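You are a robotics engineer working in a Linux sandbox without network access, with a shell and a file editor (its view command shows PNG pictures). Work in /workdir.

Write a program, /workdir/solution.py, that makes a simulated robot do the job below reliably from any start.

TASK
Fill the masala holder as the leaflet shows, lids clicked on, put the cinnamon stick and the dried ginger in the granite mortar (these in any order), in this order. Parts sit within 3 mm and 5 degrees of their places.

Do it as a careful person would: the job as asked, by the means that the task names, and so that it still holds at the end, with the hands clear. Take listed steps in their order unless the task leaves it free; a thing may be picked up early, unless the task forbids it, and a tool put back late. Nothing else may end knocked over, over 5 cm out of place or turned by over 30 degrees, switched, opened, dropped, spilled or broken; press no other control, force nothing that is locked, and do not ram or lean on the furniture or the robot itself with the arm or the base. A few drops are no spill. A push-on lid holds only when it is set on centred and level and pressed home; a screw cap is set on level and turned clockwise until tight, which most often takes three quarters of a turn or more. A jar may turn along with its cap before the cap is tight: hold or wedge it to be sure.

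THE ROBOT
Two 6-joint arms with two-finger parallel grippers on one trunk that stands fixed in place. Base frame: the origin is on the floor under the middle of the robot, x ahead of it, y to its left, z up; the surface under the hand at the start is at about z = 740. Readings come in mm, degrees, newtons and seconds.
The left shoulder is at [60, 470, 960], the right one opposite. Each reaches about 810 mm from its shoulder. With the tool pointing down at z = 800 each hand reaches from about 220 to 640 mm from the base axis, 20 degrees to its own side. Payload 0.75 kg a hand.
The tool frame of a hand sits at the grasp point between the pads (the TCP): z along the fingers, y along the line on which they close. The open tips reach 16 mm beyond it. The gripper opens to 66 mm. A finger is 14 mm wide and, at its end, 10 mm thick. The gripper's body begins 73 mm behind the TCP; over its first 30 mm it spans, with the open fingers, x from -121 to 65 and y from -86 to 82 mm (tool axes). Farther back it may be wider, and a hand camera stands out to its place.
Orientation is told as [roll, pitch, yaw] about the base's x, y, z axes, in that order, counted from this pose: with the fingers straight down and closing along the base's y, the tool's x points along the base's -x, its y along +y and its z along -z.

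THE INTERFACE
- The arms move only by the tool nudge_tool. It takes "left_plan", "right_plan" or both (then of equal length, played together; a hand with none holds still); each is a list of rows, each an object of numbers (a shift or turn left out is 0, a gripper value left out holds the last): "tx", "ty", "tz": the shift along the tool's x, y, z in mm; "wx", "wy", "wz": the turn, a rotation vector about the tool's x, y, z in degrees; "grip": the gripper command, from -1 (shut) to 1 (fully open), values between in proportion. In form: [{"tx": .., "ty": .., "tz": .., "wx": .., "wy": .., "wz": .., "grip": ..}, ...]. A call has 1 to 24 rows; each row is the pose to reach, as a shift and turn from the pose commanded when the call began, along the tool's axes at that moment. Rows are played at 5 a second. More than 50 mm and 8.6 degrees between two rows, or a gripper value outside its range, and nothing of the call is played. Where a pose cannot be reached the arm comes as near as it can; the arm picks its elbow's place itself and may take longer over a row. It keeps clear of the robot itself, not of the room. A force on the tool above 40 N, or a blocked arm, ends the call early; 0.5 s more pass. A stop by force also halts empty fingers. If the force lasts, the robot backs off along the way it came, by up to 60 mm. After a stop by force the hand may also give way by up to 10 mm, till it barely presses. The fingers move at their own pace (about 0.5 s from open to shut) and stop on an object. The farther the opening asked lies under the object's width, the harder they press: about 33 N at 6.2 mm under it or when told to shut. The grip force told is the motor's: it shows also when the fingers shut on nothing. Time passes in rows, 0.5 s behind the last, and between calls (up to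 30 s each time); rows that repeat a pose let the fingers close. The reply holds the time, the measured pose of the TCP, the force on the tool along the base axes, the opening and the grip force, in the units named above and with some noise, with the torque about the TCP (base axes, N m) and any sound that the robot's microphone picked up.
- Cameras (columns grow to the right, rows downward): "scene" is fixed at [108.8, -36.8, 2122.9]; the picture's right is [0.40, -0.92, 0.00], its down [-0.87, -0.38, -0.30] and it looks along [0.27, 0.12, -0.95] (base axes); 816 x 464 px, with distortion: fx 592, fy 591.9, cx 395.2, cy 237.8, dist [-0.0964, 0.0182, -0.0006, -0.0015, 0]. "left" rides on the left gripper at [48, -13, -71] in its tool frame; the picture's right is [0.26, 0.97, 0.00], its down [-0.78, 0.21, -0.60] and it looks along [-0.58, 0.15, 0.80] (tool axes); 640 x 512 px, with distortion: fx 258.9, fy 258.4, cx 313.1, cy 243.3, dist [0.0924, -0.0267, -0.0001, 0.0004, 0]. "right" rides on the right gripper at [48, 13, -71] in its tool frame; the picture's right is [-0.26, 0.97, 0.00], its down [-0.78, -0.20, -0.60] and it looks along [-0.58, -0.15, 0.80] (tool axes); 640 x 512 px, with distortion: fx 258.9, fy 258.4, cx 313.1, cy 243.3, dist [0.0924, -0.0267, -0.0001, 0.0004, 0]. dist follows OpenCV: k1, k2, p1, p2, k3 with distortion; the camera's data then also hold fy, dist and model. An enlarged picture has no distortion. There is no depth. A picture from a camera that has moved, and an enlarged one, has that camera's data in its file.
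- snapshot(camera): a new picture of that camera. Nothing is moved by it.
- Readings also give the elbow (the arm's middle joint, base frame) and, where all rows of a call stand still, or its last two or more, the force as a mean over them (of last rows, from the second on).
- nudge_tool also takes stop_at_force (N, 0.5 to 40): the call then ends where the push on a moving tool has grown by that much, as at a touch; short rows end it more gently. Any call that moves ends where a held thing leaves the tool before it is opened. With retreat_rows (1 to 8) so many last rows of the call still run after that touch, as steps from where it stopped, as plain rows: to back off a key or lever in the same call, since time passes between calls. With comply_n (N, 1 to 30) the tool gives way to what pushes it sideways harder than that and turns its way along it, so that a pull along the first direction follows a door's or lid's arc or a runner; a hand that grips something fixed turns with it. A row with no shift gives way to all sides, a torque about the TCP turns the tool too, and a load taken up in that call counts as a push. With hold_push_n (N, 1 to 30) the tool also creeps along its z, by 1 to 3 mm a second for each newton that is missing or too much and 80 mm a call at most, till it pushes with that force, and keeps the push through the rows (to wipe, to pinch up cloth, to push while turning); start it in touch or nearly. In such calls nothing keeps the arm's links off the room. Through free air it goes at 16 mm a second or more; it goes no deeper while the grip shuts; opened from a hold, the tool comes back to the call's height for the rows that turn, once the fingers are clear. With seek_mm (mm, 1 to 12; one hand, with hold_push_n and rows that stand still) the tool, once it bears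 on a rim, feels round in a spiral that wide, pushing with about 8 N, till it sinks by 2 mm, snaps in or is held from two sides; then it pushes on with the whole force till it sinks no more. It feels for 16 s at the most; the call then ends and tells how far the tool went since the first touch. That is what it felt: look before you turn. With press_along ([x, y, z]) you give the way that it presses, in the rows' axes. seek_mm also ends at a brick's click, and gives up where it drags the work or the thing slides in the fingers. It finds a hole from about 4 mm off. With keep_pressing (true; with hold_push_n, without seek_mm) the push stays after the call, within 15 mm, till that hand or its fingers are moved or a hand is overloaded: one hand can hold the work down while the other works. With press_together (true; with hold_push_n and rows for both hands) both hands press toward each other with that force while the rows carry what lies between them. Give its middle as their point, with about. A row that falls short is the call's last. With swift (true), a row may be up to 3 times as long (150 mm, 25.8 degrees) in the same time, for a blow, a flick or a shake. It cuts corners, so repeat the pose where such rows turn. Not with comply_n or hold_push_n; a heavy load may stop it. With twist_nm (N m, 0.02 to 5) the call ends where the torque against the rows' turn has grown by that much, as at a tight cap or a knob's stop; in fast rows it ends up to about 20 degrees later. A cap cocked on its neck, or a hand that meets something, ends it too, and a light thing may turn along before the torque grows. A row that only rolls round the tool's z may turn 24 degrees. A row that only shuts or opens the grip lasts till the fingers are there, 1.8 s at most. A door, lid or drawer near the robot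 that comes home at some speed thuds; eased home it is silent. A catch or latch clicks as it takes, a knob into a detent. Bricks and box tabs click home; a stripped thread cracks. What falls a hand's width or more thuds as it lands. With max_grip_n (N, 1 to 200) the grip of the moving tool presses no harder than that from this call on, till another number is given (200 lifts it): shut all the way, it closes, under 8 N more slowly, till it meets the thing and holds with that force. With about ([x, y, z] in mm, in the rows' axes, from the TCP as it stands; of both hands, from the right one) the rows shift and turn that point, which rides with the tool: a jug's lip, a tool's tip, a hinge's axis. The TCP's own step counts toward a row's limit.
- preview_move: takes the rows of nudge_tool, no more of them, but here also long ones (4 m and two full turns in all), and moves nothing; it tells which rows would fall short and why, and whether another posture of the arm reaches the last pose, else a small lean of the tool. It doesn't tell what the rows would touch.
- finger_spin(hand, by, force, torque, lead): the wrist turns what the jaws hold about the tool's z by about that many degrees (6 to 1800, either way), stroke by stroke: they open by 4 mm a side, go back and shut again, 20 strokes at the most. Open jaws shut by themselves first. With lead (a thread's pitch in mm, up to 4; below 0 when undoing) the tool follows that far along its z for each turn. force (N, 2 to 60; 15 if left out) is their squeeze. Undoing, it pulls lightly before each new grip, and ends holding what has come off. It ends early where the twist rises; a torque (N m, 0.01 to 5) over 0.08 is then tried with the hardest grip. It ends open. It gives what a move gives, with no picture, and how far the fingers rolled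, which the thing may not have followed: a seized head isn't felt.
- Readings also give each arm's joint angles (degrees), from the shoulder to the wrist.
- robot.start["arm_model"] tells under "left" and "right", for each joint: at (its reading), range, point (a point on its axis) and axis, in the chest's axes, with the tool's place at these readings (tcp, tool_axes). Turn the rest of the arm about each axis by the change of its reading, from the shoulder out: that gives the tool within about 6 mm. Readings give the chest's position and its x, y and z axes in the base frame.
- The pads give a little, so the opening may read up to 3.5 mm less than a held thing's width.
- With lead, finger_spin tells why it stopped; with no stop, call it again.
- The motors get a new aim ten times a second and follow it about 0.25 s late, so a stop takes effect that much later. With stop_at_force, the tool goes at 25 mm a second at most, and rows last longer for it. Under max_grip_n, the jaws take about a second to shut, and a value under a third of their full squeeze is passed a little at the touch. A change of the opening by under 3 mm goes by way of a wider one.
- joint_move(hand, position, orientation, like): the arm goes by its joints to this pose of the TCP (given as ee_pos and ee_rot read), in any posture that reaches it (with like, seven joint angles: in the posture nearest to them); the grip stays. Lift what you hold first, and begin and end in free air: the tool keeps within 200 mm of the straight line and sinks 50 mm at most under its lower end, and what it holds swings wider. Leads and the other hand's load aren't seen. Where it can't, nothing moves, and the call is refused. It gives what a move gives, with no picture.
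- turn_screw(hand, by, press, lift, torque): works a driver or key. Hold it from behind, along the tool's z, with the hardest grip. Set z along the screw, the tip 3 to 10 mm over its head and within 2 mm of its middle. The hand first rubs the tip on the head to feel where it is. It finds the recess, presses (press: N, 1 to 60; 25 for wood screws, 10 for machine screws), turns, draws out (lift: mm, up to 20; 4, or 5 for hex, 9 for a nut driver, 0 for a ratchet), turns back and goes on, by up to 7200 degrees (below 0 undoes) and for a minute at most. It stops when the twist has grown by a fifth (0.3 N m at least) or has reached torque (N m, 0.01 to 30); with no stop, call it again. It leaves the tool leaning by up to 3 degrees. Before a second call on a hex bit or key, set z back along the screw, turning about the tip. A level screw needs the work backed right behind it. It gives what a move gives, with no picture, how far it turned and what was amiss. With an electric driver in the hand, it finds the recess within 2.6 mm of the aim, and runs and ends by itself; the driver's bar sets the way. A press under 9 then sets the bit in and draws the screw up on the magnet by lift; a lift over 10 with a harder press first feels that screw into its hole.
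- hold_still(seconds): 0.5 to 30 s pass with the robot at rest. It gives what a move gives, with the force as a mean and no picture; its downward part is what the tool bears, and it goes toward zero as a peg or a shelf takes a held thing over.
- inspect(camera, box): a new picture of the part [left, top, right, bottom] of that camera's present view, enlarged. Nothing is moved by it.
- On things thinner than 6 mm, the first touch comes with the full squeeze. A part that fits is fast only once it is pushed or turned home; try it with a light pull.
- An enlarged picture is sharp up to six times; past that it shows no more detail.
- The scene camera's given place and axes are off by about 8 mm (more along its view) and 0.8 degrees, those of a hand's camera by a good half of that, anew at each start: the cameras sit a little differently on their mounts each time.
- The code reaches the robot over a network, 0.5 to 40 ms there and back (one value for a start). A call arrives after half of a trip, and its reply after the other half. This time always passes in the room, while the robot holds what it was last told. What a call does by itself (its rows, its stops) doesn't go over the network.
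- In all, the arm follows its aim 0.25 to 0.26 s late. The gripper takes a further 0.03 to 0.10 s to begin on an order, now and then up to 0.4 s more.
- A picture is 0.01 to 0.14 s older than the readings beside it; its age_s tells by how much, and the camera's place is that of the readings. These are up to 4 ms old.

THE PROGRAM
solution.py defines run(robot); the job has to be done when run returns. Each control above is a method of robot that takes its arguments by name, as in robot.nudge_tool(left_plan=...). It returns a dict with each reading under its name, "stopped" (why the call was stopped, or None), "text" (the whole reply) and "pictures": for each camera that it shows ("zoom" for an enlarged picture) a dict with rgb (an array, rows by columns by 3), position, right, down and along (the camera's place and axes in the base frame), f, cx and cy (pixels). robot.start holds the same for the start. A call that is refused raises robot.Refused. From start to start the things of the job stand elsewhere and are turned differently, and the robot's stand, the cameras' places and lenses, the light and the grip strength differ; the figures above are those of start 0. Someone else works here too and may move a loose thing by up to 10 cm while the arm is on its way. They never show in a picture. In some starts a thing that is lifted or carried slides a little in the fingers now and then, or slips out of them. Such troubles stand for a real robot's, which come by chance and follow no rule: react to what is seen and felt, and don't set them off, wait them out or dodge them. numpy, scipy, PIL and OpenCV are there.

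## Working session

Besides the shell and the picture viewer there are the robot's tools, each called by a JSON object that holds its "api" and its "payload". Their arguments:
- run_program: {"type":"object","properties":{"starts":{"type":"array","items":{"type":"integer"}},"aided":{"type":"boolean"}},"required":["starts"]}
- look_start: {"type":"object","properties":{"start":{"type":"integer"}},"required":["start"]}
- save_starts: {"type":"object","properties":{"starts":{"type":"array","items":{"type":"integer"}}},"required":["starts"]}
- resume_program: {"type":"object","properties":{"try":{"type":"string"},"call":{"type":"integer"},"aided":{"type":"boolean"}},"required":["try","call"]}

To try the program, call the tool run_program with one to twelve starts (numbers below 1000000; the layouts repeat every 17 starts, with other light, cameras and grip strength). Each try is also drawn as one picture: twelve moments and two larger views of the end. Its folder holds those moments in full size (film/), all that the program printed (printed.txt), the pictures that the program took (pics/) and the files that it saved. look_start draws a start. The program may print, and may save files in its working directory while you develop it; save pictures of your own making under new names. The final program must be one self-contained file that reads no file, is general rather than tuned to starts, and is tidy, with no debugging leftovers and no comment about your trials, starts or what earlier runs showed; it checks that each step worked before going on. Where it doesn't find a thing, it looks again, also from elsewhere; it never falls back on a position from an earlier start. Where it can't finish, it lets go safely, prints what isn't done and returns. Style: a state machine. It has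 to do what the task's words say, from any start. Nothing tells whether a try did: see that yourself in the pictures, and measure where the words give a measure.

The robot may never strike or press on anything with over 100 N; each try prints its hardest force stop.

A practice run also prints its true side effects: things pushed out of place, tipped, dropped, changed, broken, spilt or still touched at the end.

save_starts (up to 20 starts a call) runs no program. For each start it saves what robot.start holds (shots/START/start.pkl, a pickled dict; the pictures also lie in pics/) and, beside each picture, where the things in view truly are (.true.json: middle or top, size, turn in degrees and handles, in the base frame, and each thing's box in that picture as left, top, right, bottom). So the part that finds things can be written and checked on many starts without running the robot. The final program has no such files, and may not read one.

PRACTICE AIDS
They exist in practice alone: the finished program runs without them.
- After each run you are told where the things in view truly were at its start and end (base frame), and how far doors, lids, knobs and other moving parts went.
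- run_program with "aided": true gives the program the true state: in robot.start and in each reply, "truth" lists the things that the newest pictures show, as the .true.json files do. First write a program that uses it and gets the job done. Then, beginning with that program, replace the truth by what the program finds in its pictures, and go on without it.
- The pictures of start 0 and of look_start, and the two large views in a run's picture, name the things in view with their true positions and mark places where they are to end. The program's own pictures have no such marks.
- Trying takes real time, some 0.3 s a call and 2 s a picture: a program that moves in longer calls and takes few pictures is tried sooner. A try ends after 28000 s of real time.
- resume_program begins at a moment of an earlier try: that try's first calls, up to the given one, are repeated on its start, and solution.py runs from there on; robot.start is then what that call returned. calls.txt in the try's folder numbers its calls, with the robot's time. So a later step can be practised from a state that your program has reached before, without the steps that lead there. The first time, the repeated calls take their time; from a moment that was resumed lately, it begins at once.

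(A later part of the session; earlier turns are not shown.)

```bash
cd /workdir; cat src/20_things.py
```

```text
# ---------------------------------------------------------------- the things

TABLE_TOP, BOARD_TOP, HOLDER_TOP = 740.0, 746.0, 766.0
BOARD_SIZE, HOLDER_SIZE = (840.0, 370.0), (340.0, 210.0)

# The holder's frame lies in the middle of its top: x runs from the cloves to the tea, y to the wells.
SPICES = ("clove", "cardamom", "pepper", "tea")
WELLS = dict(zip(SPICES, ((-120, 66), (-40, 66), (40, 66), (120, 66))))
RING_COLOURS = dict(zip(SPICES, ((178, 76, 72), (95, 148, 88), (82, 106, 168), (232, 190, 75))))
TEAK = (165, 115, 80)
MORTAR_RECESS, PESTLE_SLOT, SCOOP_SLOT = (-85, -46), (75, -22), (75, -74)
HOLLOW_DEPTH = 12.0


def in_hollow(points):
    """Whether these points, in the holder's frame, lie over a well, the recess or a slot."""
    hollows = [(centre, 23.5) for centre in WELLS.values()] + [(MORTAR_RECESS, 35.5)]
    slots = [(PESTLE_SLOT, (50.5, 16.2)), (SCOOP_SLOT, (47.5, 14.5))]
    return np.any([np.linalg.norm(points[..., :2] - centre, axis=-1) < radius for centre, radius in hollows]
                  + [(np.abs(points[..., :2] - centre) < half).all(-1) for centre, half in slots], 0)


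def holder_outline():
    outline = (circle((*MORTAR_RECESS, 0), 35.5, DARKER, 4) + rectangle((*PESTLE_SLOT, 0), 101, 32.5, DARKER, 4)
               + rectangle((*SCOOP_SLOT, 0), 95, 29, DARKER, 4))
    for spice, (x, y) in WELLS.items():
        outline += circle((x, y, 0), 28.6, tone(RING_COLOURS[spice]) - tone(TEAK), 4)
        outline += rectangle((x, y - 40, 0), 62, 14, (1, -0.5, -0.4), 4)
    return outline


HOLDER_OUTLINE = holder_outline()
HOLDER_EDGE = rectangle(np.zeros(3), *HOLDER_SIZE, (-0.5, 1, 0.2), 6, 4)
LYING = pose(rotation=rot_y(np.pi / 2))


class Lathed:
    """A shape that is round about an axis, given by (height, radius) corners from end to end.

    Marks are the corners that show as an edge even away from the silhouette, with their change of colour.
    """

    def __init__(self, corners, marks=None, edge=ANY_CHANGE, axis=np.eye(4), spacing=2.5):
        self.heights, self.radii = np.array(corners, float).T
        self.marks, self.edge, self.axis, self.spacing = marks or {}, edge, axis, spacing
        self.facing = unit(np.stack([np.diff(self.heights), -np.diff(self.radii)], 1))
        self.to_axis = inverse(axis)
        self.rings = {index: circle((0, 0, corners[index][0]), corners[index][1], self.marks.get(index, edge), spacing)
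                      for index in range(1, len(corners) - 1)}

    def contains(self, points):
        local = apply(self.to_axis, points)
        return np.hypot(local[..., 0], local[..., 1]) < np.interp(local[..., 2], self.heights, self.radii) - 0.3

    def outline(self, eye):
        eye = apply(self.to_axis, eye)
        parts = []
        for index, ring in self.rings.items():
            sight = np.c_[-ring.across @ eye - self.radii[index], eye[2] - ring.points[:, 2]]
            below, above = (sight @ self.facing[index - 1:index + 1].T > 0).T
            inward = unit(self.facing[index - 1:index + 1].sum(0))
            rim = Outline(ring.points, ring.along, ring.across * inward[0] - UP * inward[1], ring.change)
            parts.append(ring[below | above] if index in self.marks else rim[below != above])
        for index, (outward, upward) in enumerate(self.facing):
            reach = outward * np.hypot(eye[0], eye[1])
            offset = outward * self.radii[index] - upward * (eye[2] - self.heights[index])
            if abs(offset) < reach:
                for side in (1, -1):
                    out = rot_z(np.arctan2(eye[1], eye[0]) + side * np.arccos(offset / reach))[:, 0]
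                    first, last = (out * self.radii[k] + UP * self.heights[k] for k in (index, index + 1))
                    parts.append(line(first, last, -out * outward - UP * upward, self.edge, self.spacing))
        return joined(parts).moved(self.axis)


def rounded_rectangle(centre, length, width, radius, change=ANY_CHANGE):
    outline = rectangle(centre, length, width, change, 2.5, radius)
    bend = circle(centre, radius, change, 2.5)
    bend.points = bend.points - np.sign(bend.across) * [length / 2 - radius, width / 2 - radius, 0]
    return outline + bend[np.abs(bend.across[:, :2]).min(1) > 0.05]


class Scoop:
    """The scoop stands on z = 0 with its bowl toward -x."""

    handle = Lathed([(-5, 0), (-5, 7.8), (42.3, 7.8), (44.5, 5), (44.5, 0)], axis=shifted(LYING, (0, 0, 10.7)))
    hollow = rounded_rectangle(np.array([-25, 0, 18]), 34.7, 20.5, 8, DARKER)
    rim = rounded_rectangle(np.array([-25, 0, 17]), 40, 26, 9)
    foot = rounded_rectangle(np.array([-25, 0, 4.5]), 39.5, 25.5, 9)

    def contains(self, points):
        bowl = (np.abs(points - [-25, 0, 8.5]) < [17.5, 11, 8]).all(-1)
        return bowl | self.handle.contains(points)

    def outline(self, eye):
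        far = self.rim[((eye - self.rim.points) * self.rim.across).sum(1) > 0]
        near = self.foot[((eye - self.foot.points) * self.foot.across).sum(1) < 0]
        handle = self.handle.outline(eye)
        return self.hollow + far + near + handle[handle.points[:, 0] > -3]


class Topped:
    """A shape whose sides take on the colour of what is around it, so that only its top is used."""

    def __init__(self, top, corners):
        self.top, self.contains = top, Lathed(corners).contains

    def outline(self, eye):
        return self.top


def patch(centre, length, width):
    return np.stack(np.meshgrid(np.arange(-length / 2, length / 2 + 0.1), np.arange(-width / 2, width / 2 + 0.1), 0),
                    -1).reshape(-1, 3) + centre


@dataclass
class Kind:
    """What all things of one kind share. Their frame lies in the middle of the underside.

    pivot is the height of the outline that is seen from above, and least_support the share of it that has to lie on
    edges. face holds the points whose colour tells the thing; their brightness differs by least_speckle or more from
    one to the next. The foot is narrower than the body by undercut.
    """
    shape: object
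    size: tuple
    pivot: float
    face: np.ndarray
    least_support: float
    mass: float = 0.03
    close_up: object = None
    undercut: float = 0.0
    least_speckle: float = 0.0

    @property
    def near(self):
        """The shape as a hand's camera sees it."""
        return self.close_up or self.shape

    @property
    def round(self):
        return self.size[0] == self.size[1]

    def footprint(self, inset=0.0):
        length, width = self.size[0] - 2 * inset, self.size[1] - 2 * inset
        if self.round:
            return circle((0, 0, 0), length / 2).points
        return np.array([(-1, -1, 0), (1, -1, 0), (1, 1, 0), (-1, 1, 0)]) * (length / 2, width / 2, 0)

    def corners(self):
        return np.vstack([self.footprint(), self.footprint() + UP * self.size[2]])


def lying(corners, radius, edge=ANY_CHANGE, marks=None):
    return Lathed(corners, marks, edge, shifted(LYING, UP * radius), 2)


# A tin that lies on its side is a kind of its own, with its mouth toward +x.
RIGHTED = pose(26 * UP) @ inverse(shifted(LYING, 22 * UP))
KINDS = {
    "tin": Kind(Lathed([(1, 0), (1, 22), (38.5, 22), (52, 22), (52, 20.8), (52, 0)], {2: ANY_CHANGE, 4: DARKER}),
                (44, 44, 52), 52, patch((0, 0, 48), 22, 22), 0.4, 0.06),
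    "fallen": Kind(lying([(-25, 0), (-25, 22), (12.5, 22), (26, 22), (26, 0)], 22, marks={2: ANY_CHANGE}),
                   (52, 44, 44), 22, patch((-7, 0, 42), 26, 16), 0.5, 0.06),
    "lid": Kind(Topped(circle((0, 0, 14.7), 25.1, np.add(GREYER, (0.12, 0, 0)), 2),
                       [(0, 0), (0, 26), (13, 26), (14.5, 0)]),
                (52, 52, 15), 14.7, patch((0, 0, 15), 26, 26), 0.6),
    "mortar": Kind(Topped(circle((0, 0, 54), 44.3, GREYER) + circle((0, 0, 54), 35, DARKER),
                          [(0, 0), (0, 34), (14, 34), (25, 42), (33, 45.5), (52, 44), (53, 0)]),
                   (91, 91, 54), 54, circle((0, 0, 54), 40).points, 0.33, 0.5,
                   Lathed([(0, 0), (0.5, 34.4), (17.2, 34.4), (17.5, 37.1), (21, 42.2), (34.4, 45.5), (52.9, 45.4),
                           (53.9, 44.4), (53.901, 34.9), (53.902, 0)], {8: DARKER}), 11),
    "pestle": Kind(lying([(-48, 0), (-47, 8), (-44, 14.5), (-15, 14.5), (32, 12), (39, 14.3), (45, 14.3), (47.3, 7),
                          (48, 0)], 14.5, GREYER),
                   (96, 29, 29), 14.5, patch((0, 0, 27), 80, 14), 0.35, 0.15, least_speckle=0.025),
    "scoop": Kind(Scoop(), (90, 26, 18), 14, patch((20, 0, 17), 40, 8), 0.5),
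    "cinnamon": Kind(lying([(-21, 0), (-21, 7.3), (21, 7.3), (21, 0)], 7.4),
                     (42, 15, 15), 7.4, patch((0, 0, 14), 28, 8), 0.5),
    "ginger": Kind(lying([(-21.5, 0), (-17, 5), (-10, 8), (9, 8.7), (15, 6.5), (20, 2.5), (20.5, 0)], 8.5),
                   (44, 18, 17), 8.5, patch((0, 0, 15), 26, 8), 0.45),
}

# Each thing's face: its three tones less those of the teak and its unevenness, with how much they vary.
LOOKS = {
    "clove": ((-0.46, -0.03, -0.40, 0.22), (0.15, 0.08, 0.10, 0.06)),
    "cardamom": ((-0.09, -0.56, 0.22, 0.24), (0.15, 0.08, 0.10, 0.06)),
    "pepper": ((-1.00, -0.39, -0.51, 0.16), (0.15, 0.08, 0.10, 0.06)),
    "tea": ((-0.69, -0.19, -0.33, 0.05), (0.15, 0.08, 0.10, 0.06)),
    "fallen clove": ((-0.3, 1.15, -0.1, 0.2), (0.3, 0.2, 0.2, 0.2)),
    "fallen cardamom": ((-0.25, -1.15, 0.7, 0.2), (0.3, 0.2, 0.2, 0.2)),
    "fallen pepper": ((-0.2, -1.15, -1.35, 0.2), (0.3, 0.2, 0.2, 0.2)),
    "fallen tea": ((0.2, -0.05, 1.6, 0.2), (0.3, 0.2, 0.25, 0.2)),
    "lid": ((0.31, -0.55, -0.50, 0.01), (0.25, 0.12, 0.12, 0.03)),
    "mortar": ((0.36, -0.58, -0.52, 0.10), (0.15, 0.08, 0.08, 0.04)),
    "pestle": ((0.15, -0.57, -0.50, 0.20), (0.15, 0.08, 0.08, 0.04)),
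    "scoop": ((0.36, -0.25, 0.01, 0.06), (0.15, 0.20, 0.13, 0.05)),
    "cinnamon": ((-0.10, 0.17, 0.05, 0.05), (0.15, 0.07, 0.10, 0.04)),
    "ginger": ((0.36, -0.36, 0.04, 0.05), (0.15, 0.15, 0.11, 0.04)),
}


def look_of(kind_name, name):
    return np.array(LOOKS["fallen " * (kind_name == "fallen") + name])


@dataclass(eq=False)
class Thing:
    """A loose thing; seen_by_hand if only a search has shown it, measured once it has been seen from close by."""
    name: str
    pose: np.ndarray
    fallen: bool = False
    seen_by_hand: bool = False
    measured: bool = False

    @property
    def kind_name(self):
        return "fallen" if self.fallen else "tin" if self.name in SPICES else self.name

    @property
    def title(self):
        return self.name + " tin" * (self.name in SPICES)

    @property
    def kind(self):
        return KINDS[self.kind_name]

    def pivot(self):
        return self.pose @ pose(UP * self.kind.pivot)


SIGHT_STEPS = np.array([1.5, 3, 5, 8, 12, 16, 21, 26, 32, 38, 45, 52, 60, 70, 80, 90, 102, 115, 130])


def unhidden(outline, eye, solids):
    """The part of an outline that none of the solids, each a (shape, pose), hides from the eye."""
    way = eye - outline.points
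    distance = np.linalg.norm(way, axis=1)[:, None]
    lengths = np.hstack([np.minimum(SIGHT_STEPS, distance), np.maximum(distance - np.arange(30, 110, 7), 1.5)])
    rays = outline.points[:, None] + lengths[..., None] * unit(way)[:, None]
    free = np.ones(len(way), bool)
    for shape, where in solids:
        free &= ~shape.contains(apply(inverse(where), rays)).any(1)
    return outline[free]


def outliner(shape, picture, solids=()):
    """A function that gives what this picture would show of the shape's outline at any pose."""
    eye = picture.camera[:3, 3]

    def outline_at(where):
        outline = shape.outline(apply(inverse(where), eye)).moved(where)
        return unhidden(outline, eye, [(shape, where), *solids])

    return outline_at


FINGERTIPS = np.array([0.0, 0.0, 16.0])


class Fingers:
    """The two wedge-shaped fingers in the tool's frame: their dark silhouette, and their bulk a little enlarged."""

    def __init__(self, opening):
        self.half = opening / 2

    def outline(self):
        edges = []
        for side in (1, -1):
            near, far = np.array([(8.4, (self.half + 0.2) * side, 16.2), (-1.9, self.half * side, 16.2)])
            edges += [line(near, far, (0, side, -1), DARKER, 1),
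                      line(far, far + (-17, 4.5 * side, -50), (1, side, 0), DARKER, 2),
                      line(near, near + (8, 18 * side, -40), (-1, 0, -1), DARKER, 2)]
        return joined(edges)

    def contains(self, points):
        back = 17 - points[..., 2]
        out = np.abs(points[..., 1]) - self.half
        return (back > 0) & (np.abs(points[..., 0]) < 6 + 0.33 * back) & (out > 0.3) & (out < 2 + 0.45 * back)
```

```bash
cd /workdir; cat src/30_survey.py
```

```text
# ---------------------------------------------------------------- the survey from above

AREA = ((205.0, 835.0), (-595.0, 665.0))
GRAIN = 0.7
LOOKING_DOWN = np.array([[0, -1, 0], [-1, 0, 0], [0, 0, -1]])


def zoom_boxes(scene):
    """Boxes of the scene picture whose enlargements cover the work area."""
    (x0, x1), (y0, y1) = AREA
    grid = np.stack(np.meshgrid(np.arange(x0, x1 + 1, 10), np.arange(y0, y1 + 1, 10), BOARD_TOP), -1)
    pixels = scene.project(grid.reshape(-1, 3))
    pixels = pixels[scene.inside(pixels, 0)]
    width = 16 * round(scene.focal[0] * 0.42 / 16)
    size = np.array([width, width * 9 // 16])
    limit = np.array(scene.rgb.shape[1::-1]) - size

    def corners(values, length):
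        count = int(np.ceil(np.ptp(values) / (length - 8)))
        return np.linspace(values.min(), values.max() - length, count)

    boxes = []
    for top in corners(pixels[:, 1], size[1]):
        band = pixels[(pixels[:, 1] >= top) & (pixels[:, 1] <= top + size[1])]
        for left in corners(band[:, 0], size[0]):
            corner = np.clip([left, top], 0, limit).astype(int)
            boxes.append([int(value) for value in (*corner, *(corner + size))])
    return boxes


def stitch(tiles):
    """Join enlargements that were taken from about one point into a picture that looks straight down from there."""
    (x0, x1), (y0, y1) = AREA
    size = (round((y1 - y0) / GRAIN), round((x1 - x0) / GRAIN))
    eye = np.mean([tile.camera[:3, 3] for tile in tiles], 0)
    focal, centre = (eye[2] - BOARD_TOP) / GRAIN, ((y1 - eye[1]) / GRAIN, (x1 - eye[0]) / GRAIN)
    top = Picture(np.zeros((*size[::-1], 3), np.uint8), (focal, focal), centre, pose(eye, LOOKING_DOWN))
    for tile in tiles:
        warp = top.from_plane(BOARD_TOP) @ np.linalg.inv(tile.from_plane(BOARD_TOP))
        cv2.warpPerspective(tile.rgb, warp, size, top.rgb, cv2.INTER_LINEAR, cv2.BORDER_TRANSPARENT)
    return top


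def scan(top, outline, height, yaws, shrink):
    """Slide a level outline over the top view; gives the best score and its yaw at each cell."""
    maps = top.edge_maps(shrink)
    origin = top.ground(np.array(top.rgb.shape[1::-1]) / 2, height)
    scale = top.focal[0] / (top.camera[2, 3] - height) / shrink
    pad = int(np.linalg.norm(outline.points, axis=1).max() * 1.15 * scale) + 2
    padded = np.pad(maps, ((0, 0), (pad, pad), (pad, pad))).astype(np.uint16)
    rows, columns = maps.shape[1:]
    best, best_yaw = np.zeros((rows, columns), np.uint16), np.zeros((rows, columns), np.float32)
    for yaw in yaws:
        pixels, normals = draw(top, outline.moved(inverse(top.camera) @ flat(*origin, yaw)))
        cells = np.clip(np.round((pixels - top.project(origin)) / shrink), -pad, pad).astype(int) + pad
        total = np.zeros_like(best)
        for (column, row), index in zip(cells, direction_bins(normals)):
            total += padded[index, row:row + rows, column:column + columns]
        best_yaw[total > best] = yaw
        np.maximum(best, total, out=best)
    return best / np.float32(255 * len(outline.points)), best_yaw


def likely_poses(top, outline, height, yaws, shrink, count, gap, weights=1):
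    """The poses at which a level outline scores best, at least gap apart."""
    scores, best_yaw = scan(top, outline, height, yaws, shrink)
    scores *= weights
    for _ in range(count):
        row, column = np.unravel_index(scores.argmax(), scores.shape)
        pixel = (np.array([column, row]) + 0.5) * shrink - 0.5
        yield flat(*top.ground(pixel, height), best_yaw[row, column])
        cv2.circle(scores, (int(column), int(row)), int(gap / GRAIN / shrink), 0, -1)


BOARD_OUTLINE = rectangle(np.zeros(3), *BOARD_SIZE, (0.4, -0.9, -0.2), 12)
NAMES = {"mortar": ["mortar"], "tin": SPICES, "fallen": SPICES, "lid": ["lid"] * 4, "pestle": ["pestle"],
         "scoop": ["scoop"], "cinnamon": ["cinnamon"], "ginger": ["ginger"]}
CELL = 2.0
GRID = np.stack(np.broadcast_arrays(np.arange(*AREA[0], CELL)[:, None], np.arange(*AREA[1], CELL), TABLE_TOP), -1)


def cells_of(points):
    cells = np.round((points[..., :2] - GRID[0, 0, :2]) / CELL).astype(int)
    return tuple(np.clip(cells, 0, np.array(GRID.shape[:2]) - 1).T)


def levelled(where, height):
    return flat(where[0, 3], where[1, 3], height, yaw_of(where))


def within(where, size, points, inset=0.0):
    return (np.abs(apply(inverse(where), points)[..., :2]) < np.array(size) / 2 - inset).all(-1)


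def teak_tone(picture, holder, by_hand):
    """The colour of the holder's bare wood, which a hand's camera shows richer; other colours are judged against it."""
    pixels = picture.project(apply(holder, patch((0, 12, 0), 320, 4)))
    return np.median(tone(picture.sample(pixels[picture.inside(pixels)])), 0) - by_hand * np.array([0, 0.1, 0.14])


def unlikeness(look, kind_name, name):
    usual, vary = look_of(kind_name, name)
    return np.linalg.norm((look - usual) / vary, axis=-1)


class World:
    """What the surveys have shown: the board, the holder, the loose things and what else is in the way.

    The scene camera's pose is corrected by its first sight of the holder; a calibrated hand's camera is taken as it is.
    """

    def __init__(self, by_hand=False, holder=None):
        self.by_hand, self.correction, self.holder = by_hand, np.eye(4) if by_hand else None, holder
        self.first_holder = self.board = self.top = self.teak = None
        self.clutter = self.in_clutter = self.room_in_view = np.zeros(GRID.shape[:2])
        self.things, self.placed, self.not_there, self.posts = [], [], [], []
        self.slack = 0

    def named(self, name):
        return [thing for thing in self.things if thing.name == name]

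    def take_in(self, top):
        """Take in a new top view; tells whether the holder is in it."""
        self.top = top
        if self.correction is not None:
            top.camera = self.correction @ top.camera
        if not self.find_holder():
            return False
        self.teak = teak_tone(top, self.holder, self.by_hand)
        if self.board is None:
            self.first_holder = self.holder
            self.find_board()
        return True

    def update(self, done, checked):
        """Find the loose things, and give those of the seats that are indeed filled.

        A seat that has been checked before counts as filled unless its thing is clearly seen elsewhere.
        """
        lidded = [seat.pose[0, 3] for seat in done if seat.name == "lid"]
        shown = [seat for seat in done if seat.kind_name == "tin" and seat.pose[0, 3] in lidded or self.shows(seat)]
        filled = [seat for seat in done if seat in shown or seat in checked]
        note('    not shown', [(seat.title, seat in checked) for seat in done if seat not in shown]) if len(shown) < len(done) else 0  #DEV
        self.placed = [seat.thing(self.holder) for seat in filled]
        former, self.things = self.things, []
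        for kind_name in NAMES:
            self.find_things(kind_name, filled, former)
        for seat in [seat for seat in filled if seat not in shown]:
            others = [other for other in filled if other is not seat]
            if any(self.find_things(kind, others, [], 0.6) for kind in NAMES if seat.name in NAMES[kind]):
                filled = others
        self.find_clutter()
        self.room_in_view = ndimage.distance_transform_edt(self.top.sample(self.top.project(GRID)).any(-1)) * CELL
        if not self.posts:
            self.posts = [pestle.pose @ flat(x, y, 0)
                          for pestle in self.named("pestle") for x in (-25, 25) for y in (-19, 19)]
        return filled

    def add_from(self, top, done):
        """Look for the missing things in a top view of a hand's camera."""
        self.top, self.teak = top, teak_tone(top, self.holder, True)
        for kind_name in NAMES:
            for thing in self.find_things(kind_name, done, [], 0.4):
                thing.seen_by_hand = True

    def shows(self, seat):
        """Whether a seat's thing is seen in it; a spice in the mortar is told by its colour."""
        where = self.holder @ seat.pose
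        if seat.depth:
            thing, sure = self.examine(seat.kind_name, where, seated=True)
            note('      shows', seat.title, thing.name, '%.2f' % sure, (inverse(where) @ thing.pose)[:2, 3]) if sure < 0.3 or apart(thing.pose, where) > 3 else 0  #DEV
            return sure > 0 and thing.name == seat.name and apart(thing.pose, where) < 7
        inside = patch((0, 0, 0), 64, 64)
        colours = self.tones(apply(where, inside[np.linalg.norm(inside, axis=1) < 32])) - self.teak
        look, vary = look_of(seat.name, seat.name)[:, 1:3]
        note('      shows', seat.title, (np.abs(colours[:, 1:] - look) < 0.1 + vary).all(1).sum())  #DEV
        return (np.abs(colours[:, 1:] - look) < 0.1 + vary).all(1).sum() > 130

    def tones(self, points):
        return tone(self.top.sample(self.top.project(points)))

    def find_holder(self):
        top, first = self.top, self.correction is None
        sigma = spread((10, 10, 25), (0.8, 0.8, 3)) if first else spread((10, 10, 0.01), (0.001, 0.001, 3))
        for swing in (180,) if first else (10, 180):
            yaws = np.arange(-swing, swing + 1, 2) * DEG + (0 if first else yaw_of(self.holder))
            guesses = [self.holder] * (not first)
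            guesses += likely_poses(top, HOLDER_OUTLINE[::4], HOLDER_TOP, yaws, 4, 3, 6)
            fit = max((fit_outline(top, HOLDER_OUTLINE.moved, guess, guess, sigma, reaches=(8, 6, 4, 3, 2, 2))
                       for guess in guesses), key=lambda each: each.strength)
            if fit.support > 0.45:
                break
        else:
            return False
        if first:
            eye, normal = top.camera[:3, 3], fit.pose[:3, 2]
            upright = pose(eye) @ pose(rotation=turn(np.cross(normal, UP))) @ pose(-eye)
            self.correction = shifted(upright, UP * (HOLDER_TOP - (upright @ fit.pose)[2, 3]))
            top.camera, fit.pose = self.correction @ top.camera, self.correction @ fit.pose
        self.holder = levelled(fit.pose, HOLDER_TOP)
        return True

    def find_board(self):
        guesses = likely_poses(self.top, BOARD_OUTLINE, BOARD_TOP, np.arange(-115, -65, 0.6) * DEG, 4, 6, 5)
        fits = [fit_outline(self.top, BOARD_OUTLINE.moved, guess, guess, spread((10, 10, 0.01), (0.001, 0.001, 1)),
                            reaches=(14, 8, 4, 3)) for guess in guesses]
        self.board = max(fits, key=lambda fit: fit.strength).pose

    def surface(self, points):
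        """The height of what lies under these points: table, board or holder."""
        heights = np.where(within(self.board, BOARD_SIZE, points), BOARD_TOP, TABLE_TOP)
        return np.where(within(self.holder, HOLDER_SIZE, points), HOLDER_TOP, heights)

    def floor(self, points):
        """The same, but with the holder's hollows."""
        return self.surface(points) - HOLLOW_DEPTH * in_hollow(apply(inverse(self.holder), points))

    def rest(self, kind, where):
        """Move a thing along the camera's line of sight until it rests on what is under it."""
        sight = self.top.camera[:3, 3] - where[:3, 3]
        on_tin = shifted(where, sight * (HOLDER_TOP + 34 - where[2, 3]) / sight[2])
        tins = [thing for thing in self.placed if thing.kind_name == "tin"]
        if kind is KINDS["lid"] and any(apart(tin.pose, on_tin) < 18 for tin in tins):
            return on_tin
        for _ in range(2):
            underside = apply(where, kind.footprint(kind.undercut + (5 if lean_of(where) < 4 * DEG else 2)))
            rise = (self.floor(underside) - underside[:, 2]).max()
            where = shifted(where, sight * rise / sight[2])
        return where

    def leanings(self, where):
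        """The ways in which a round thing may lean where it stands, as turns about the world's axes."""
        local = apply(inverse(self.board), where[:3, 3])
        turns = [np.zeros(3)]
        if within(self.holder, HOLDER_SIZE, where[:3, 3], -30):
            turns += [rot_z(index * np.pi / 6)[:, 0] * (13 + 12 * (index % 2)) * DEG for index in range(12)]
        for axis in (0, 1):
            if -8 < abs(local[axis]) - BOARD_SIZE[axis] / 2 < 38:
                turns.append(np.cross(UP, self.board[:3, axis]) * np.sign(local[axis]) * 11 * DEG)
        return turns

    def examine(self, kind_name, guess, seated=False):
        """Fit a thing of this kind near the guess; gives it with how sure that is (0..1, less 1 if implausible)."""
        kind = KINDS[kind_name]
        guess = guess if seated else self.rest(kind, guess)
        askew = not seated and len(self.leanings(guess)) > 3
        outline_at = outliner(kind.near if askew else kind.shape, self.top)
        frame = pose(apply(guess, UP * kind.pivot))
        if kind.round:
            turns = [np.zeros(3)] if seated else self.leanings(guess)
            sigma = spread((3, 3, 0.01), (5, 5, 0.001) if len(turns) > 1 else 0.001)
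        else:
            turns, sigma = [np.zeros(3), np.pi * UP], spread((3, 3, 0.01), (*[8 if askew else 0.001] * 2, 6))
        starts = [frame @ pose(rotation=turn(swing)) @ inverse(frame) @ guess for swing in turns]
        fit = max((fit_outline(self.top, outline_at, start, frame, sigma, reaches=(5, 3, 2, 2)) for start in starts),
                  key=lambda each: each.strength)
        where = fit.pose if seated else self.rest(kind, fit.pose)
        face = self.tones(apply(where, kind.face))
        look = np.r_[np.median(face, 0) - self.teak, face[:, 0].std()]
        unlike, name = min((unlikeness(look, kind_name, name), name) for name in NAMES[kind_name])
        if kind_name == "fallen":
            where = self.mouth_ahead(name, where)
        plausible = (fit.support > min(kind.least_support * (0.7 if seated else 1), 0.47) and unlike < 4.3
                     and np.median(np.abs(np.diff(face[:, 0]))) >= kind.least_speckle)
        sure = (fit.support + fit.weakest) / 2 / (1 + (unlike / 4) ** 2)
        keep(what='examine', name=name, kind=kind_name, seated=seated, support=fit.support, weakest=fit.weakest, unlike=unlike, look=look, speckle=np.median(np.abs(np.diff(face[:, 0]))), pose=where) if seated or SPY else 0  #DEV
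        if not seated:
            sure *= 0.6 ** sum(thing.name == name and apart(thing.pose, where) < 8 for thing in self.not_there)
        return Thing(name, where, kind_name == "fallen"), sure - (not plausible)

    def mouth_ahead(self, name, where):
        """The pose of a fallen tin, turned if need be so that its bare steel end lies toward +x."""
        ends = [np.median(self.tones(apply(where, patch((x, 0, 43), 6, 14))), 0) - self.teak for x in (-19, 19)]
        behind, ahead = (np.linalg.norm(end[1:] - look_of("fallen", name)[0, 1:3]) for end in ends)
        return where @ flat(0, 0, 0, np.pi * (ahead < behind))

    def taken(self, thing, others):
        """Whether a thing's middle lies, in the picture, on a well's or on another thing; a lid may lie on a tin."""
        pixel = self.top.project(thing.pivot()[:3, 3])
        on_holder = apply(inverse(self.holder), self.top.ground(pixel, HOLDER_TOP))[:2]
        if thing.kind.round and np.linalg.norm(on_holder - list(WELLS.values()), axis=1).min() < 4:
            return True
        for other in others:
            if thing.name == "lid" and other.kind_name == "tin" and other in self.placed:
                continue
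            local = apply(inverse(other.pose), self.top.ground(pixel, other.pivot()[2, 3]))[:2] / other.kind.size[:2]
            if (np.hypot(*local) if other.kind.round else np.abs(local).max()) < 0.5:
                return True
        return False

    def likeness(self, kind_name, names):
        """For each cell of half the top view's size, how much it looks like the face of one of these (0..1)."""
        tones = tone(self.top.smooth)
        mean = cv2.blur(tones, (11, 11))
        uneven = np.sqrt(np.maximum(cv2.blur(tones[..., 0] ** 2, (11, 11)) - mean[..., 0] ** 2, 0))
        look = np.dstack([mean - self.teak, uneven])[1::2, 1::2]
        return 1 / (1 + np.min([unlikeness(look, kind_name, name) for name in names], 0) ** 2 / 40)

    def find_things(self, kind_name, done, former, least=0.22):
        """Add and give the missing things of a kind; they are first looked for where they were before."""
        kind = KINDS[kind_name]
        wanted = collections.Counter(NAMES[kind_name]) - collections.Counter(each.name for each in done + self.things)
        former = [thing for thing in former if thing.kind_name == kind_name and thing.name in wanted]

        def choose(sightings):
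            chosen = []
            for thing, sure in sorted(sightings, key=lambda each: -each[1]):
                if (sure >= least and sum(other.name == thing.name for other in chosen) < wanted[thing.name]
                        and not self.taken(thing, self.things + chosen + self.placed)
                        and not self.in_clutter[cells_of(thing.pose[:3, 3])]):
                    chosen.append(thing)
            return chosen

        def again(thing, shift=0):
            upright = pose(thing.pivot()[:3, 3] - UP * kind.pivot)
            level = upright if kind.round else levelled(thing.pose, thing.pose[2, 3])
            return self.examine(kind_name, shifted(level, shift))

        sightings = [again(thing) for thing in former]
        if len(choose([each for each in sightings if each[1] > kind.least_support])) < sum(wanted.values()):
            template = kind.shape.outline(UP * 1e5).moved(pose(-UP * kind.pivot))
            template = template[::1 + len(template.points) // 60]
            yaws = [0] if kind.round else np.arange(0, 360, 7.5) * DEG
            weights = 1 if kind.round else self.likeness(kind_name, wanted)
            guesses = likely_poses(self.top, template, BOARD_TOP + kind.pivot, yaws, 2, 18, 14, weights)
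            sightings += [self.examine(kind_name, shifted(guess, -UP * kind.pivot)) for guess in guesses]
        if len(clear := choose(sightings)) < sum(wanted.values()):
            doubtful = [thing for thing, sure in sorted(sightings, key=lambda each: -(each[1] % 1))
                        if thing.name in wanted and not self.taken(thing, self.things + clear + self.placed)]
            around = circle((0, 0, 0), 7, spacing=7).points
            sightings += [again(thing, shift) for thing in doubtful[:2] for shift in around]
        found = choose(sightings + [(thing, 0.55) for thing in former if thing.seen_by_hand])
        self.things += found
        return found

    def silhouettes(self):
        """The cells of the table that the loose things cover in the top view."""
        eye, covered = self.top.camera[:3, 3], np.zeros(GRID.shape[:2], np.uint8)
        for thing in self.things:
            rays = apply(thing.pose, thing.kind.corners()) - eye
            rows, columns = cells_of(eye + rays * (TABLE_TOP - eye[2]) / rays[:, 2:])
            cv2.fillConvexPoly(covered, cv2.convexHull(np.c_[columns, rows].astype(np.int32)), 1)
        return ndimage.distance_transform_edt(covered == 0) * CELL < 9

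    def find_clutter(self):
        """Whatever stands behind the board, such as the leaflet, is taken to rise steeply from its foot."""
        tones, covered = self.tones(GRID) - self.teak, self.silhouettes()
        behind = apply(inverse(self.board), GRID)[..., 1] > BOARD_SIZE[1] / 2 + 20
        odd = (tones[..., 1] < -0.35) | (np.abs(tones[..., 2]) > 0.45)
        odd &= behind & ~within(self.holder, HOLDER_SIZE, GRID, -12) & ~covered
        odd = ndimage.binary_opening(np.pad(odd, 20, "edge"), iterations=2)
        odd = ndimage.binary_closing(np.maximum.accumulate(odd), np.ones((1, 21)))
        depth = ndimage.distance_transform_edt(odd[20:-20, 20:-20]) * CELL
        self.clutter = np.where((depth > 0) & ~covered | (depth > 30), TABLE_TOP + np.minimum(15 + 3 * depth, 270), 0)
        self.in_clutter = (ndimage.distance_transform_edt(depth <= 30) * CELL < 25) & (depth > 0)
```

```bash
cd /workdir; cat src/45_sight.py; cat dev/mk_tumbled.py dev/crops.py dev/surv.py
```

```text
# ---------------------------------------------------------------- what a hand's camera sees


class Sight:
    """One picture from a hand's camera, in which the holder and the things can be located."""

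    def __init__(self, arm, things, held=None):
        self.picture = arm.picture()
        self.tool, self.opening = arm.tool, arm.opening
        self.things = [thing for thing in things if apart(thing.pose, self.tool) < 260]
        self.held = held
        keep(what='sight', picture=(self.picture.focal, self.picture.centre, self.picture.camera, self.picture.distortion), tool=self.tool, opening=self.opening, hand=arm.hand, joints=arm.joints, things=[(t.name, t.pose.copy()) for t in self.things], held=held and (held.name, held.pose.copy()), number=snap_count())  #DEV

    def solids(self, without=None):
        solids = [(thing.kind.shape, thing.pose) for thing in self.things if thing is not without]
        if self.held is not None and self.held is not without:
            solids.append((self.held.kind.shape, self.tool @ self.held.pose))
        return solids + [(Fingers(self.opening), self.tool)]

    def fingertips(self):
        """The point between the fingertips in the camera's frame, or None."""
        ranges = [np.arange(-14, 15, 2)] * 3 + [[0]] * 3
        fit = search_outline(self.picture, Fingers(self.opening).outline().moved, self.tool, self.tool, spread(6, 0.45),
                             ranges, 4, 4)
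        note('    fingers', as_step(inverse(self.tool) @ fit.pose) / spread(1, 1), 'support %.2f %d' % (fit.support, fit.count))  #DEV
        return apply(inverse(self.picture.camera) @ fit.pose, FINGERTIPS) if fit.support > 0.75 else None

    def holder(self, guess, sigma, reach=0, swing=0):
        """Fit the holder; with a reach (mm) and a swing (degrees) it is first searched for that widely."""
        eye = self.picture.camera[:3, 3]
        edge = HOLDER_EDGE.moved(guess)
        near = HOLDER_OUTLINE.moved(guess) + edge[((eye - edge.points) * edge.across).sum(1) > 10]
        near = near[np.linalg.norm(near.points - eye, axis=1) < 6 * (eye[2] - HOLDER_TOP)]
        visible = unhidden(near, eye, self.solids()).moved(inverse(guess))
        frame = pose(guess[:3, 3])
        if not reach:
            return fit_outline(self.picture, visible.moved, guess, frame, sigma)
        shifts = np.arange(-reach, reach + 1, 3 + reach // 30)
        ranges = [shifts, shifts, np.linspace(-0.4, 0.4, 1 + 2 * (reach // 15)) * reach * (reach >= 15), [0], [0],
                  np.arange(-swing, swing + 0.1, 2) * DEG]
        return search_outline(self.picture, visible.moved, guess, frame, sigma, ranges, 4, 4)

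    def thing(self, thing, guess, sigma, reach=0):
        """Fit a thing that lies about; with a reach (mm) it is first searched for that widely."""
        picture = self.picture.halved() if thing.kind.close_up else self.picture
        outline_at = outliner(thing.kind.near, picture, self.solids(thing))
        frame = pose(apply(guess, UP * thing.kind.pivot))
        if not reach:
            return fit_outline(picture, outline_at, guess, frame, sigma)
        shifts = np.arange(-reach, reach + 0.1, 1.5)
        heights = [-8, 0, 8] if sigma[2] > 4 else [0]
        turns = [np.arange(-4, 5) * each / 2 if each > 10 * DEG else [-each, 0, each] if each > 2 * DEG else [0]
                 for each in sigma[3:]]
        ranges = [shifts, shifts, heights, *turns]
        return search_outline(picture, outline_at, guess, frame, sigma, ranges, 3, len(heights) + 2)

    def in_hand(self, point):
        """Fit the held thing, which can slide between the pads and turn about the held point; in the tool's frame."""
        picture = self.picture.halved()
        outline_at = outliner(self.held.kind.near, picture, self.solids(self.held)[-1:])
        frame, guess = self.tool @ pose(apply(self.held.pose, point)), self.tool @ self.held.pose
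        sigma = spread((1.5, 0.8, 1.5), (1.2, 2.5, 1))
        best = fit_outline(picture, outline_at, guess, frame, sigma, reaches=(4, 3, 2, 2))
        for reach, swing in ((7.5, 12), (24, 68)):
            sigma = spread((reach / 2, 1, reach / 2), (1.5, 0.6 * swing, 1))
            shifts = np.arange(-reach, reach + 0.1, 1.5)
            ranges = [shifts, [0], shifts, [0], np.arange(-swing, swing + 1, 4) * DEG, [0]]
            fit = search_outline(picture, outline_at, guess, frame, sigma, ranges)
            clearer = fit.strength * fit.visible > 1.25 * best.strength * best.visible
            if clearer and fit.count > 40 and fit.support > 0.6:
                note('      wider', reach, '%.2f %d from %.2f %d' % (fit.support, fit.count, best.support, best.count))  #DEV
                best = fit
        best.pose = inverse(self.tool) @ best.pose
        return best


LOOKOUT = np.array([260.0, 240.0, 1260.0])
ABOVE_FINGERS = [[left, 0, left + 220, 160] for left in (0, 210, 420)]


def lookouts(arm):
    """Tool poses from which the hand's camera, always at one high point, sees the work area strip by strip."""
    for pitch in (31, 52, 72):
        rotation = turn((-12 * DEG * arm.side, 0, 0)) @ rot_y(-pitch * DEG) @ rot_z(np.pi) @ LOOKING_DOWN
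        yield pose(LOOKOUT * (1, arm.side, 1), rotation) @ inverse(arm.model.mount)


def viewpoints(arm, terrain):
    """Tool poses from which the hand's camera sees the holder; each differs most from those before it."""
    holder, poses = terrain.world.holder[:3, 3], []
    toward = unit((holder - shoulder(arm.hand)) * [1, 1, 0])
    bearing = np.arctan2(toward[1], toward[0])
    choices = (-40, 0, 40), (-5, 10, 25), (-75, -35, 0, 35, 75), (175, 230, 290)
    for azimuth, tilt, roll, distance in itertools.product(*choices):
        camera = pose(rotation=aimed(bearing + azimuth * DEG, tilt * DEG, roll * DEG)) @ arm.model.mount
        camera[:3, 3] = holder - 35 * toward - distance * camera[:3, 2]
        tool = camera @ inverse(arm.model.mount)
        easy = camera[2, 2] < -0.55 and strain(arm, tool) < 2.5
        if easy and terrain.hand_clearance(tool, finger_points(WIDE_OPEN)) > 45:
            poses.append(tool)
    poses.sort(key=lambda tool: strain(arm, tool))
    joints = np.array([arm.model.rough_joints(tool) for tool in poses])
    gaps = np.full(len(poses), np.inf)
    for _ in poses:
        index = gaps.argmax()
        yield poses[index]
        gaps = np.minimum(gaps, np.linalg.norm((joints - joints[index]) * [2, 1.5, 1, 1, 1, 0.7], axis=1))
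from crops import *
import pickle
cases=[('029_1005',220,'tea'),('029_1016',157,'tea'),('030_1004',479,'tea'),('030_1016',425,'clove'),('030_1003',422,'clove'),('030_1011',173,'tea'),('030_1018',227,'cardamom'),('030_1013',267,'tea'),('030_1013',645,'cardamom'),('030_1013',1300,'tea'),('030_1011',432,'pepper')]
for f in sorted(glob.glob('/workdir/runs/0[23]*/out.txt')):
    d=os.path.dirname(f); run=d.split('/')[-1].replace('start','')
    if run<'025': continue
    t=0; seen=set()
    for l in open(f):
        m=re.match(r'\s*([\d.]+) survey',l)
        if m: t=float(m.group(1))
        if re.match(r'\s+\d+ holder \[',l):
            for n,x,y in re.findall(r'(\w+)!\((-?\d+),(-?\d+)',l):
                key=(n,round(int(x)/12),round(int(y)/12)); name=next(s for s in SPICES if s.startswith(n))
                if key not in seen and not any(c[0]==run and abs(c[1]-t)<8 for c in cases) and run!='029_1005': cases.append((run,t,name))
                seen.add(key)
out=[]
for run,t,name in cases:
    d=glob.glob('/workdir/runs/%s_start%s'%tuple(run.split('_')))[0]
    w=World(); w.take_in(top_from(surveys(d)[0])); w.update([],set())
    w.take_in(survey_at(d,t)); w.top.maps={}; w.top.__dict__.pop('smooth',None); out.append((run,t,name,w)); print(run,t,name,flush=True)
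pickle.dump(out,open('/tmp/tumbled.pkl','wb'))
"""crops.py run:time:x:y ... -> crops of the first survey after that sim time"""
from surv import *
import sys,re
def survey_at(d,t):
    calls={}
    for l in open(d+'/calls.txt'):
        m=re.match(r'\s*(\d+)\D+?([\d.]+) ?s',l)
        if m: calls[int(m.group(1))]=float(m.group(2))
    times=[float(l.split()[0]) for l in open(d+'/out.txt') if re.match(r'\s*[\d.]+ survey',l)]
    S=surveys(d); return top_from([g for g in S if len(g)==len(S[0]) and pic_of(g[0]).camera[2,3]>1400][next(i for i,x in enumerate(times) if x>=t)])
if __name__=='__main__':
    ims=[]
    for a in sys.argv[1:]:
        run,t,x,y=a.split(':'); d=glob.glob('/workdir/runs/%s_start%s'%tuple(run.split('_')))[0]; top=survey_at(d,float(t))
        c=top.project(np.array([float(x),float(y),766])).astype(int)
        im=np.pad(top.rgb,((150,150),(150,150),(0,0)))[c[1]+20:c[1]+280,c[0]:c[0]+300].copy(); cv2.putText(im,a,(3,14),0,.45,(0,0,255),1); ims.append(im)
    ims+=[ims[0]*0]*(-len(ims)%4)
    cv2.imwrite('/tmp/m.png',np.vstack([np.hstack(ims[i:i+4]) for i in range(0,len(ims),4)])[:,:,::-1])
"""top views of a run's surveys"""
import build
from sol import *
from u import *
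import glob,os,json
def pic_of(f):
    j=json.load(open(f[:-4]+'.json')); j['rgb']=cv2.imread(f)[:,:,::-1].copy(); return Picture.of(j)
def surveys(d):
    files=sorted(glob.glob(d+'/pics/*zoom*.png'),key=lambda f:int(os.path.basename(f).split('_')[0]))
    groups=[]; last=-5
    for f in files:
        c=int(os.path.basename(f).split('_')[0])
        if c!=last+1: groups.append([])
        groups[-1].append(f); last=c
    n=len(groups[0]); out=[]
    for g in groups: out+=[g[i:i+n] for i in range(0,len(g),n)]
    return out
def call_of(g): return int(os.path.basename(g[0]).split('_')[0])
def top_from(g): return stitch([pic_of(f) for f in g])
def mark(im,top,pts,col):
    for u,v in top.project(pts): cv2.circle(im,(int(u*16),int(v*16)),12,col,-1,cv2.LINE_AA,4)
```

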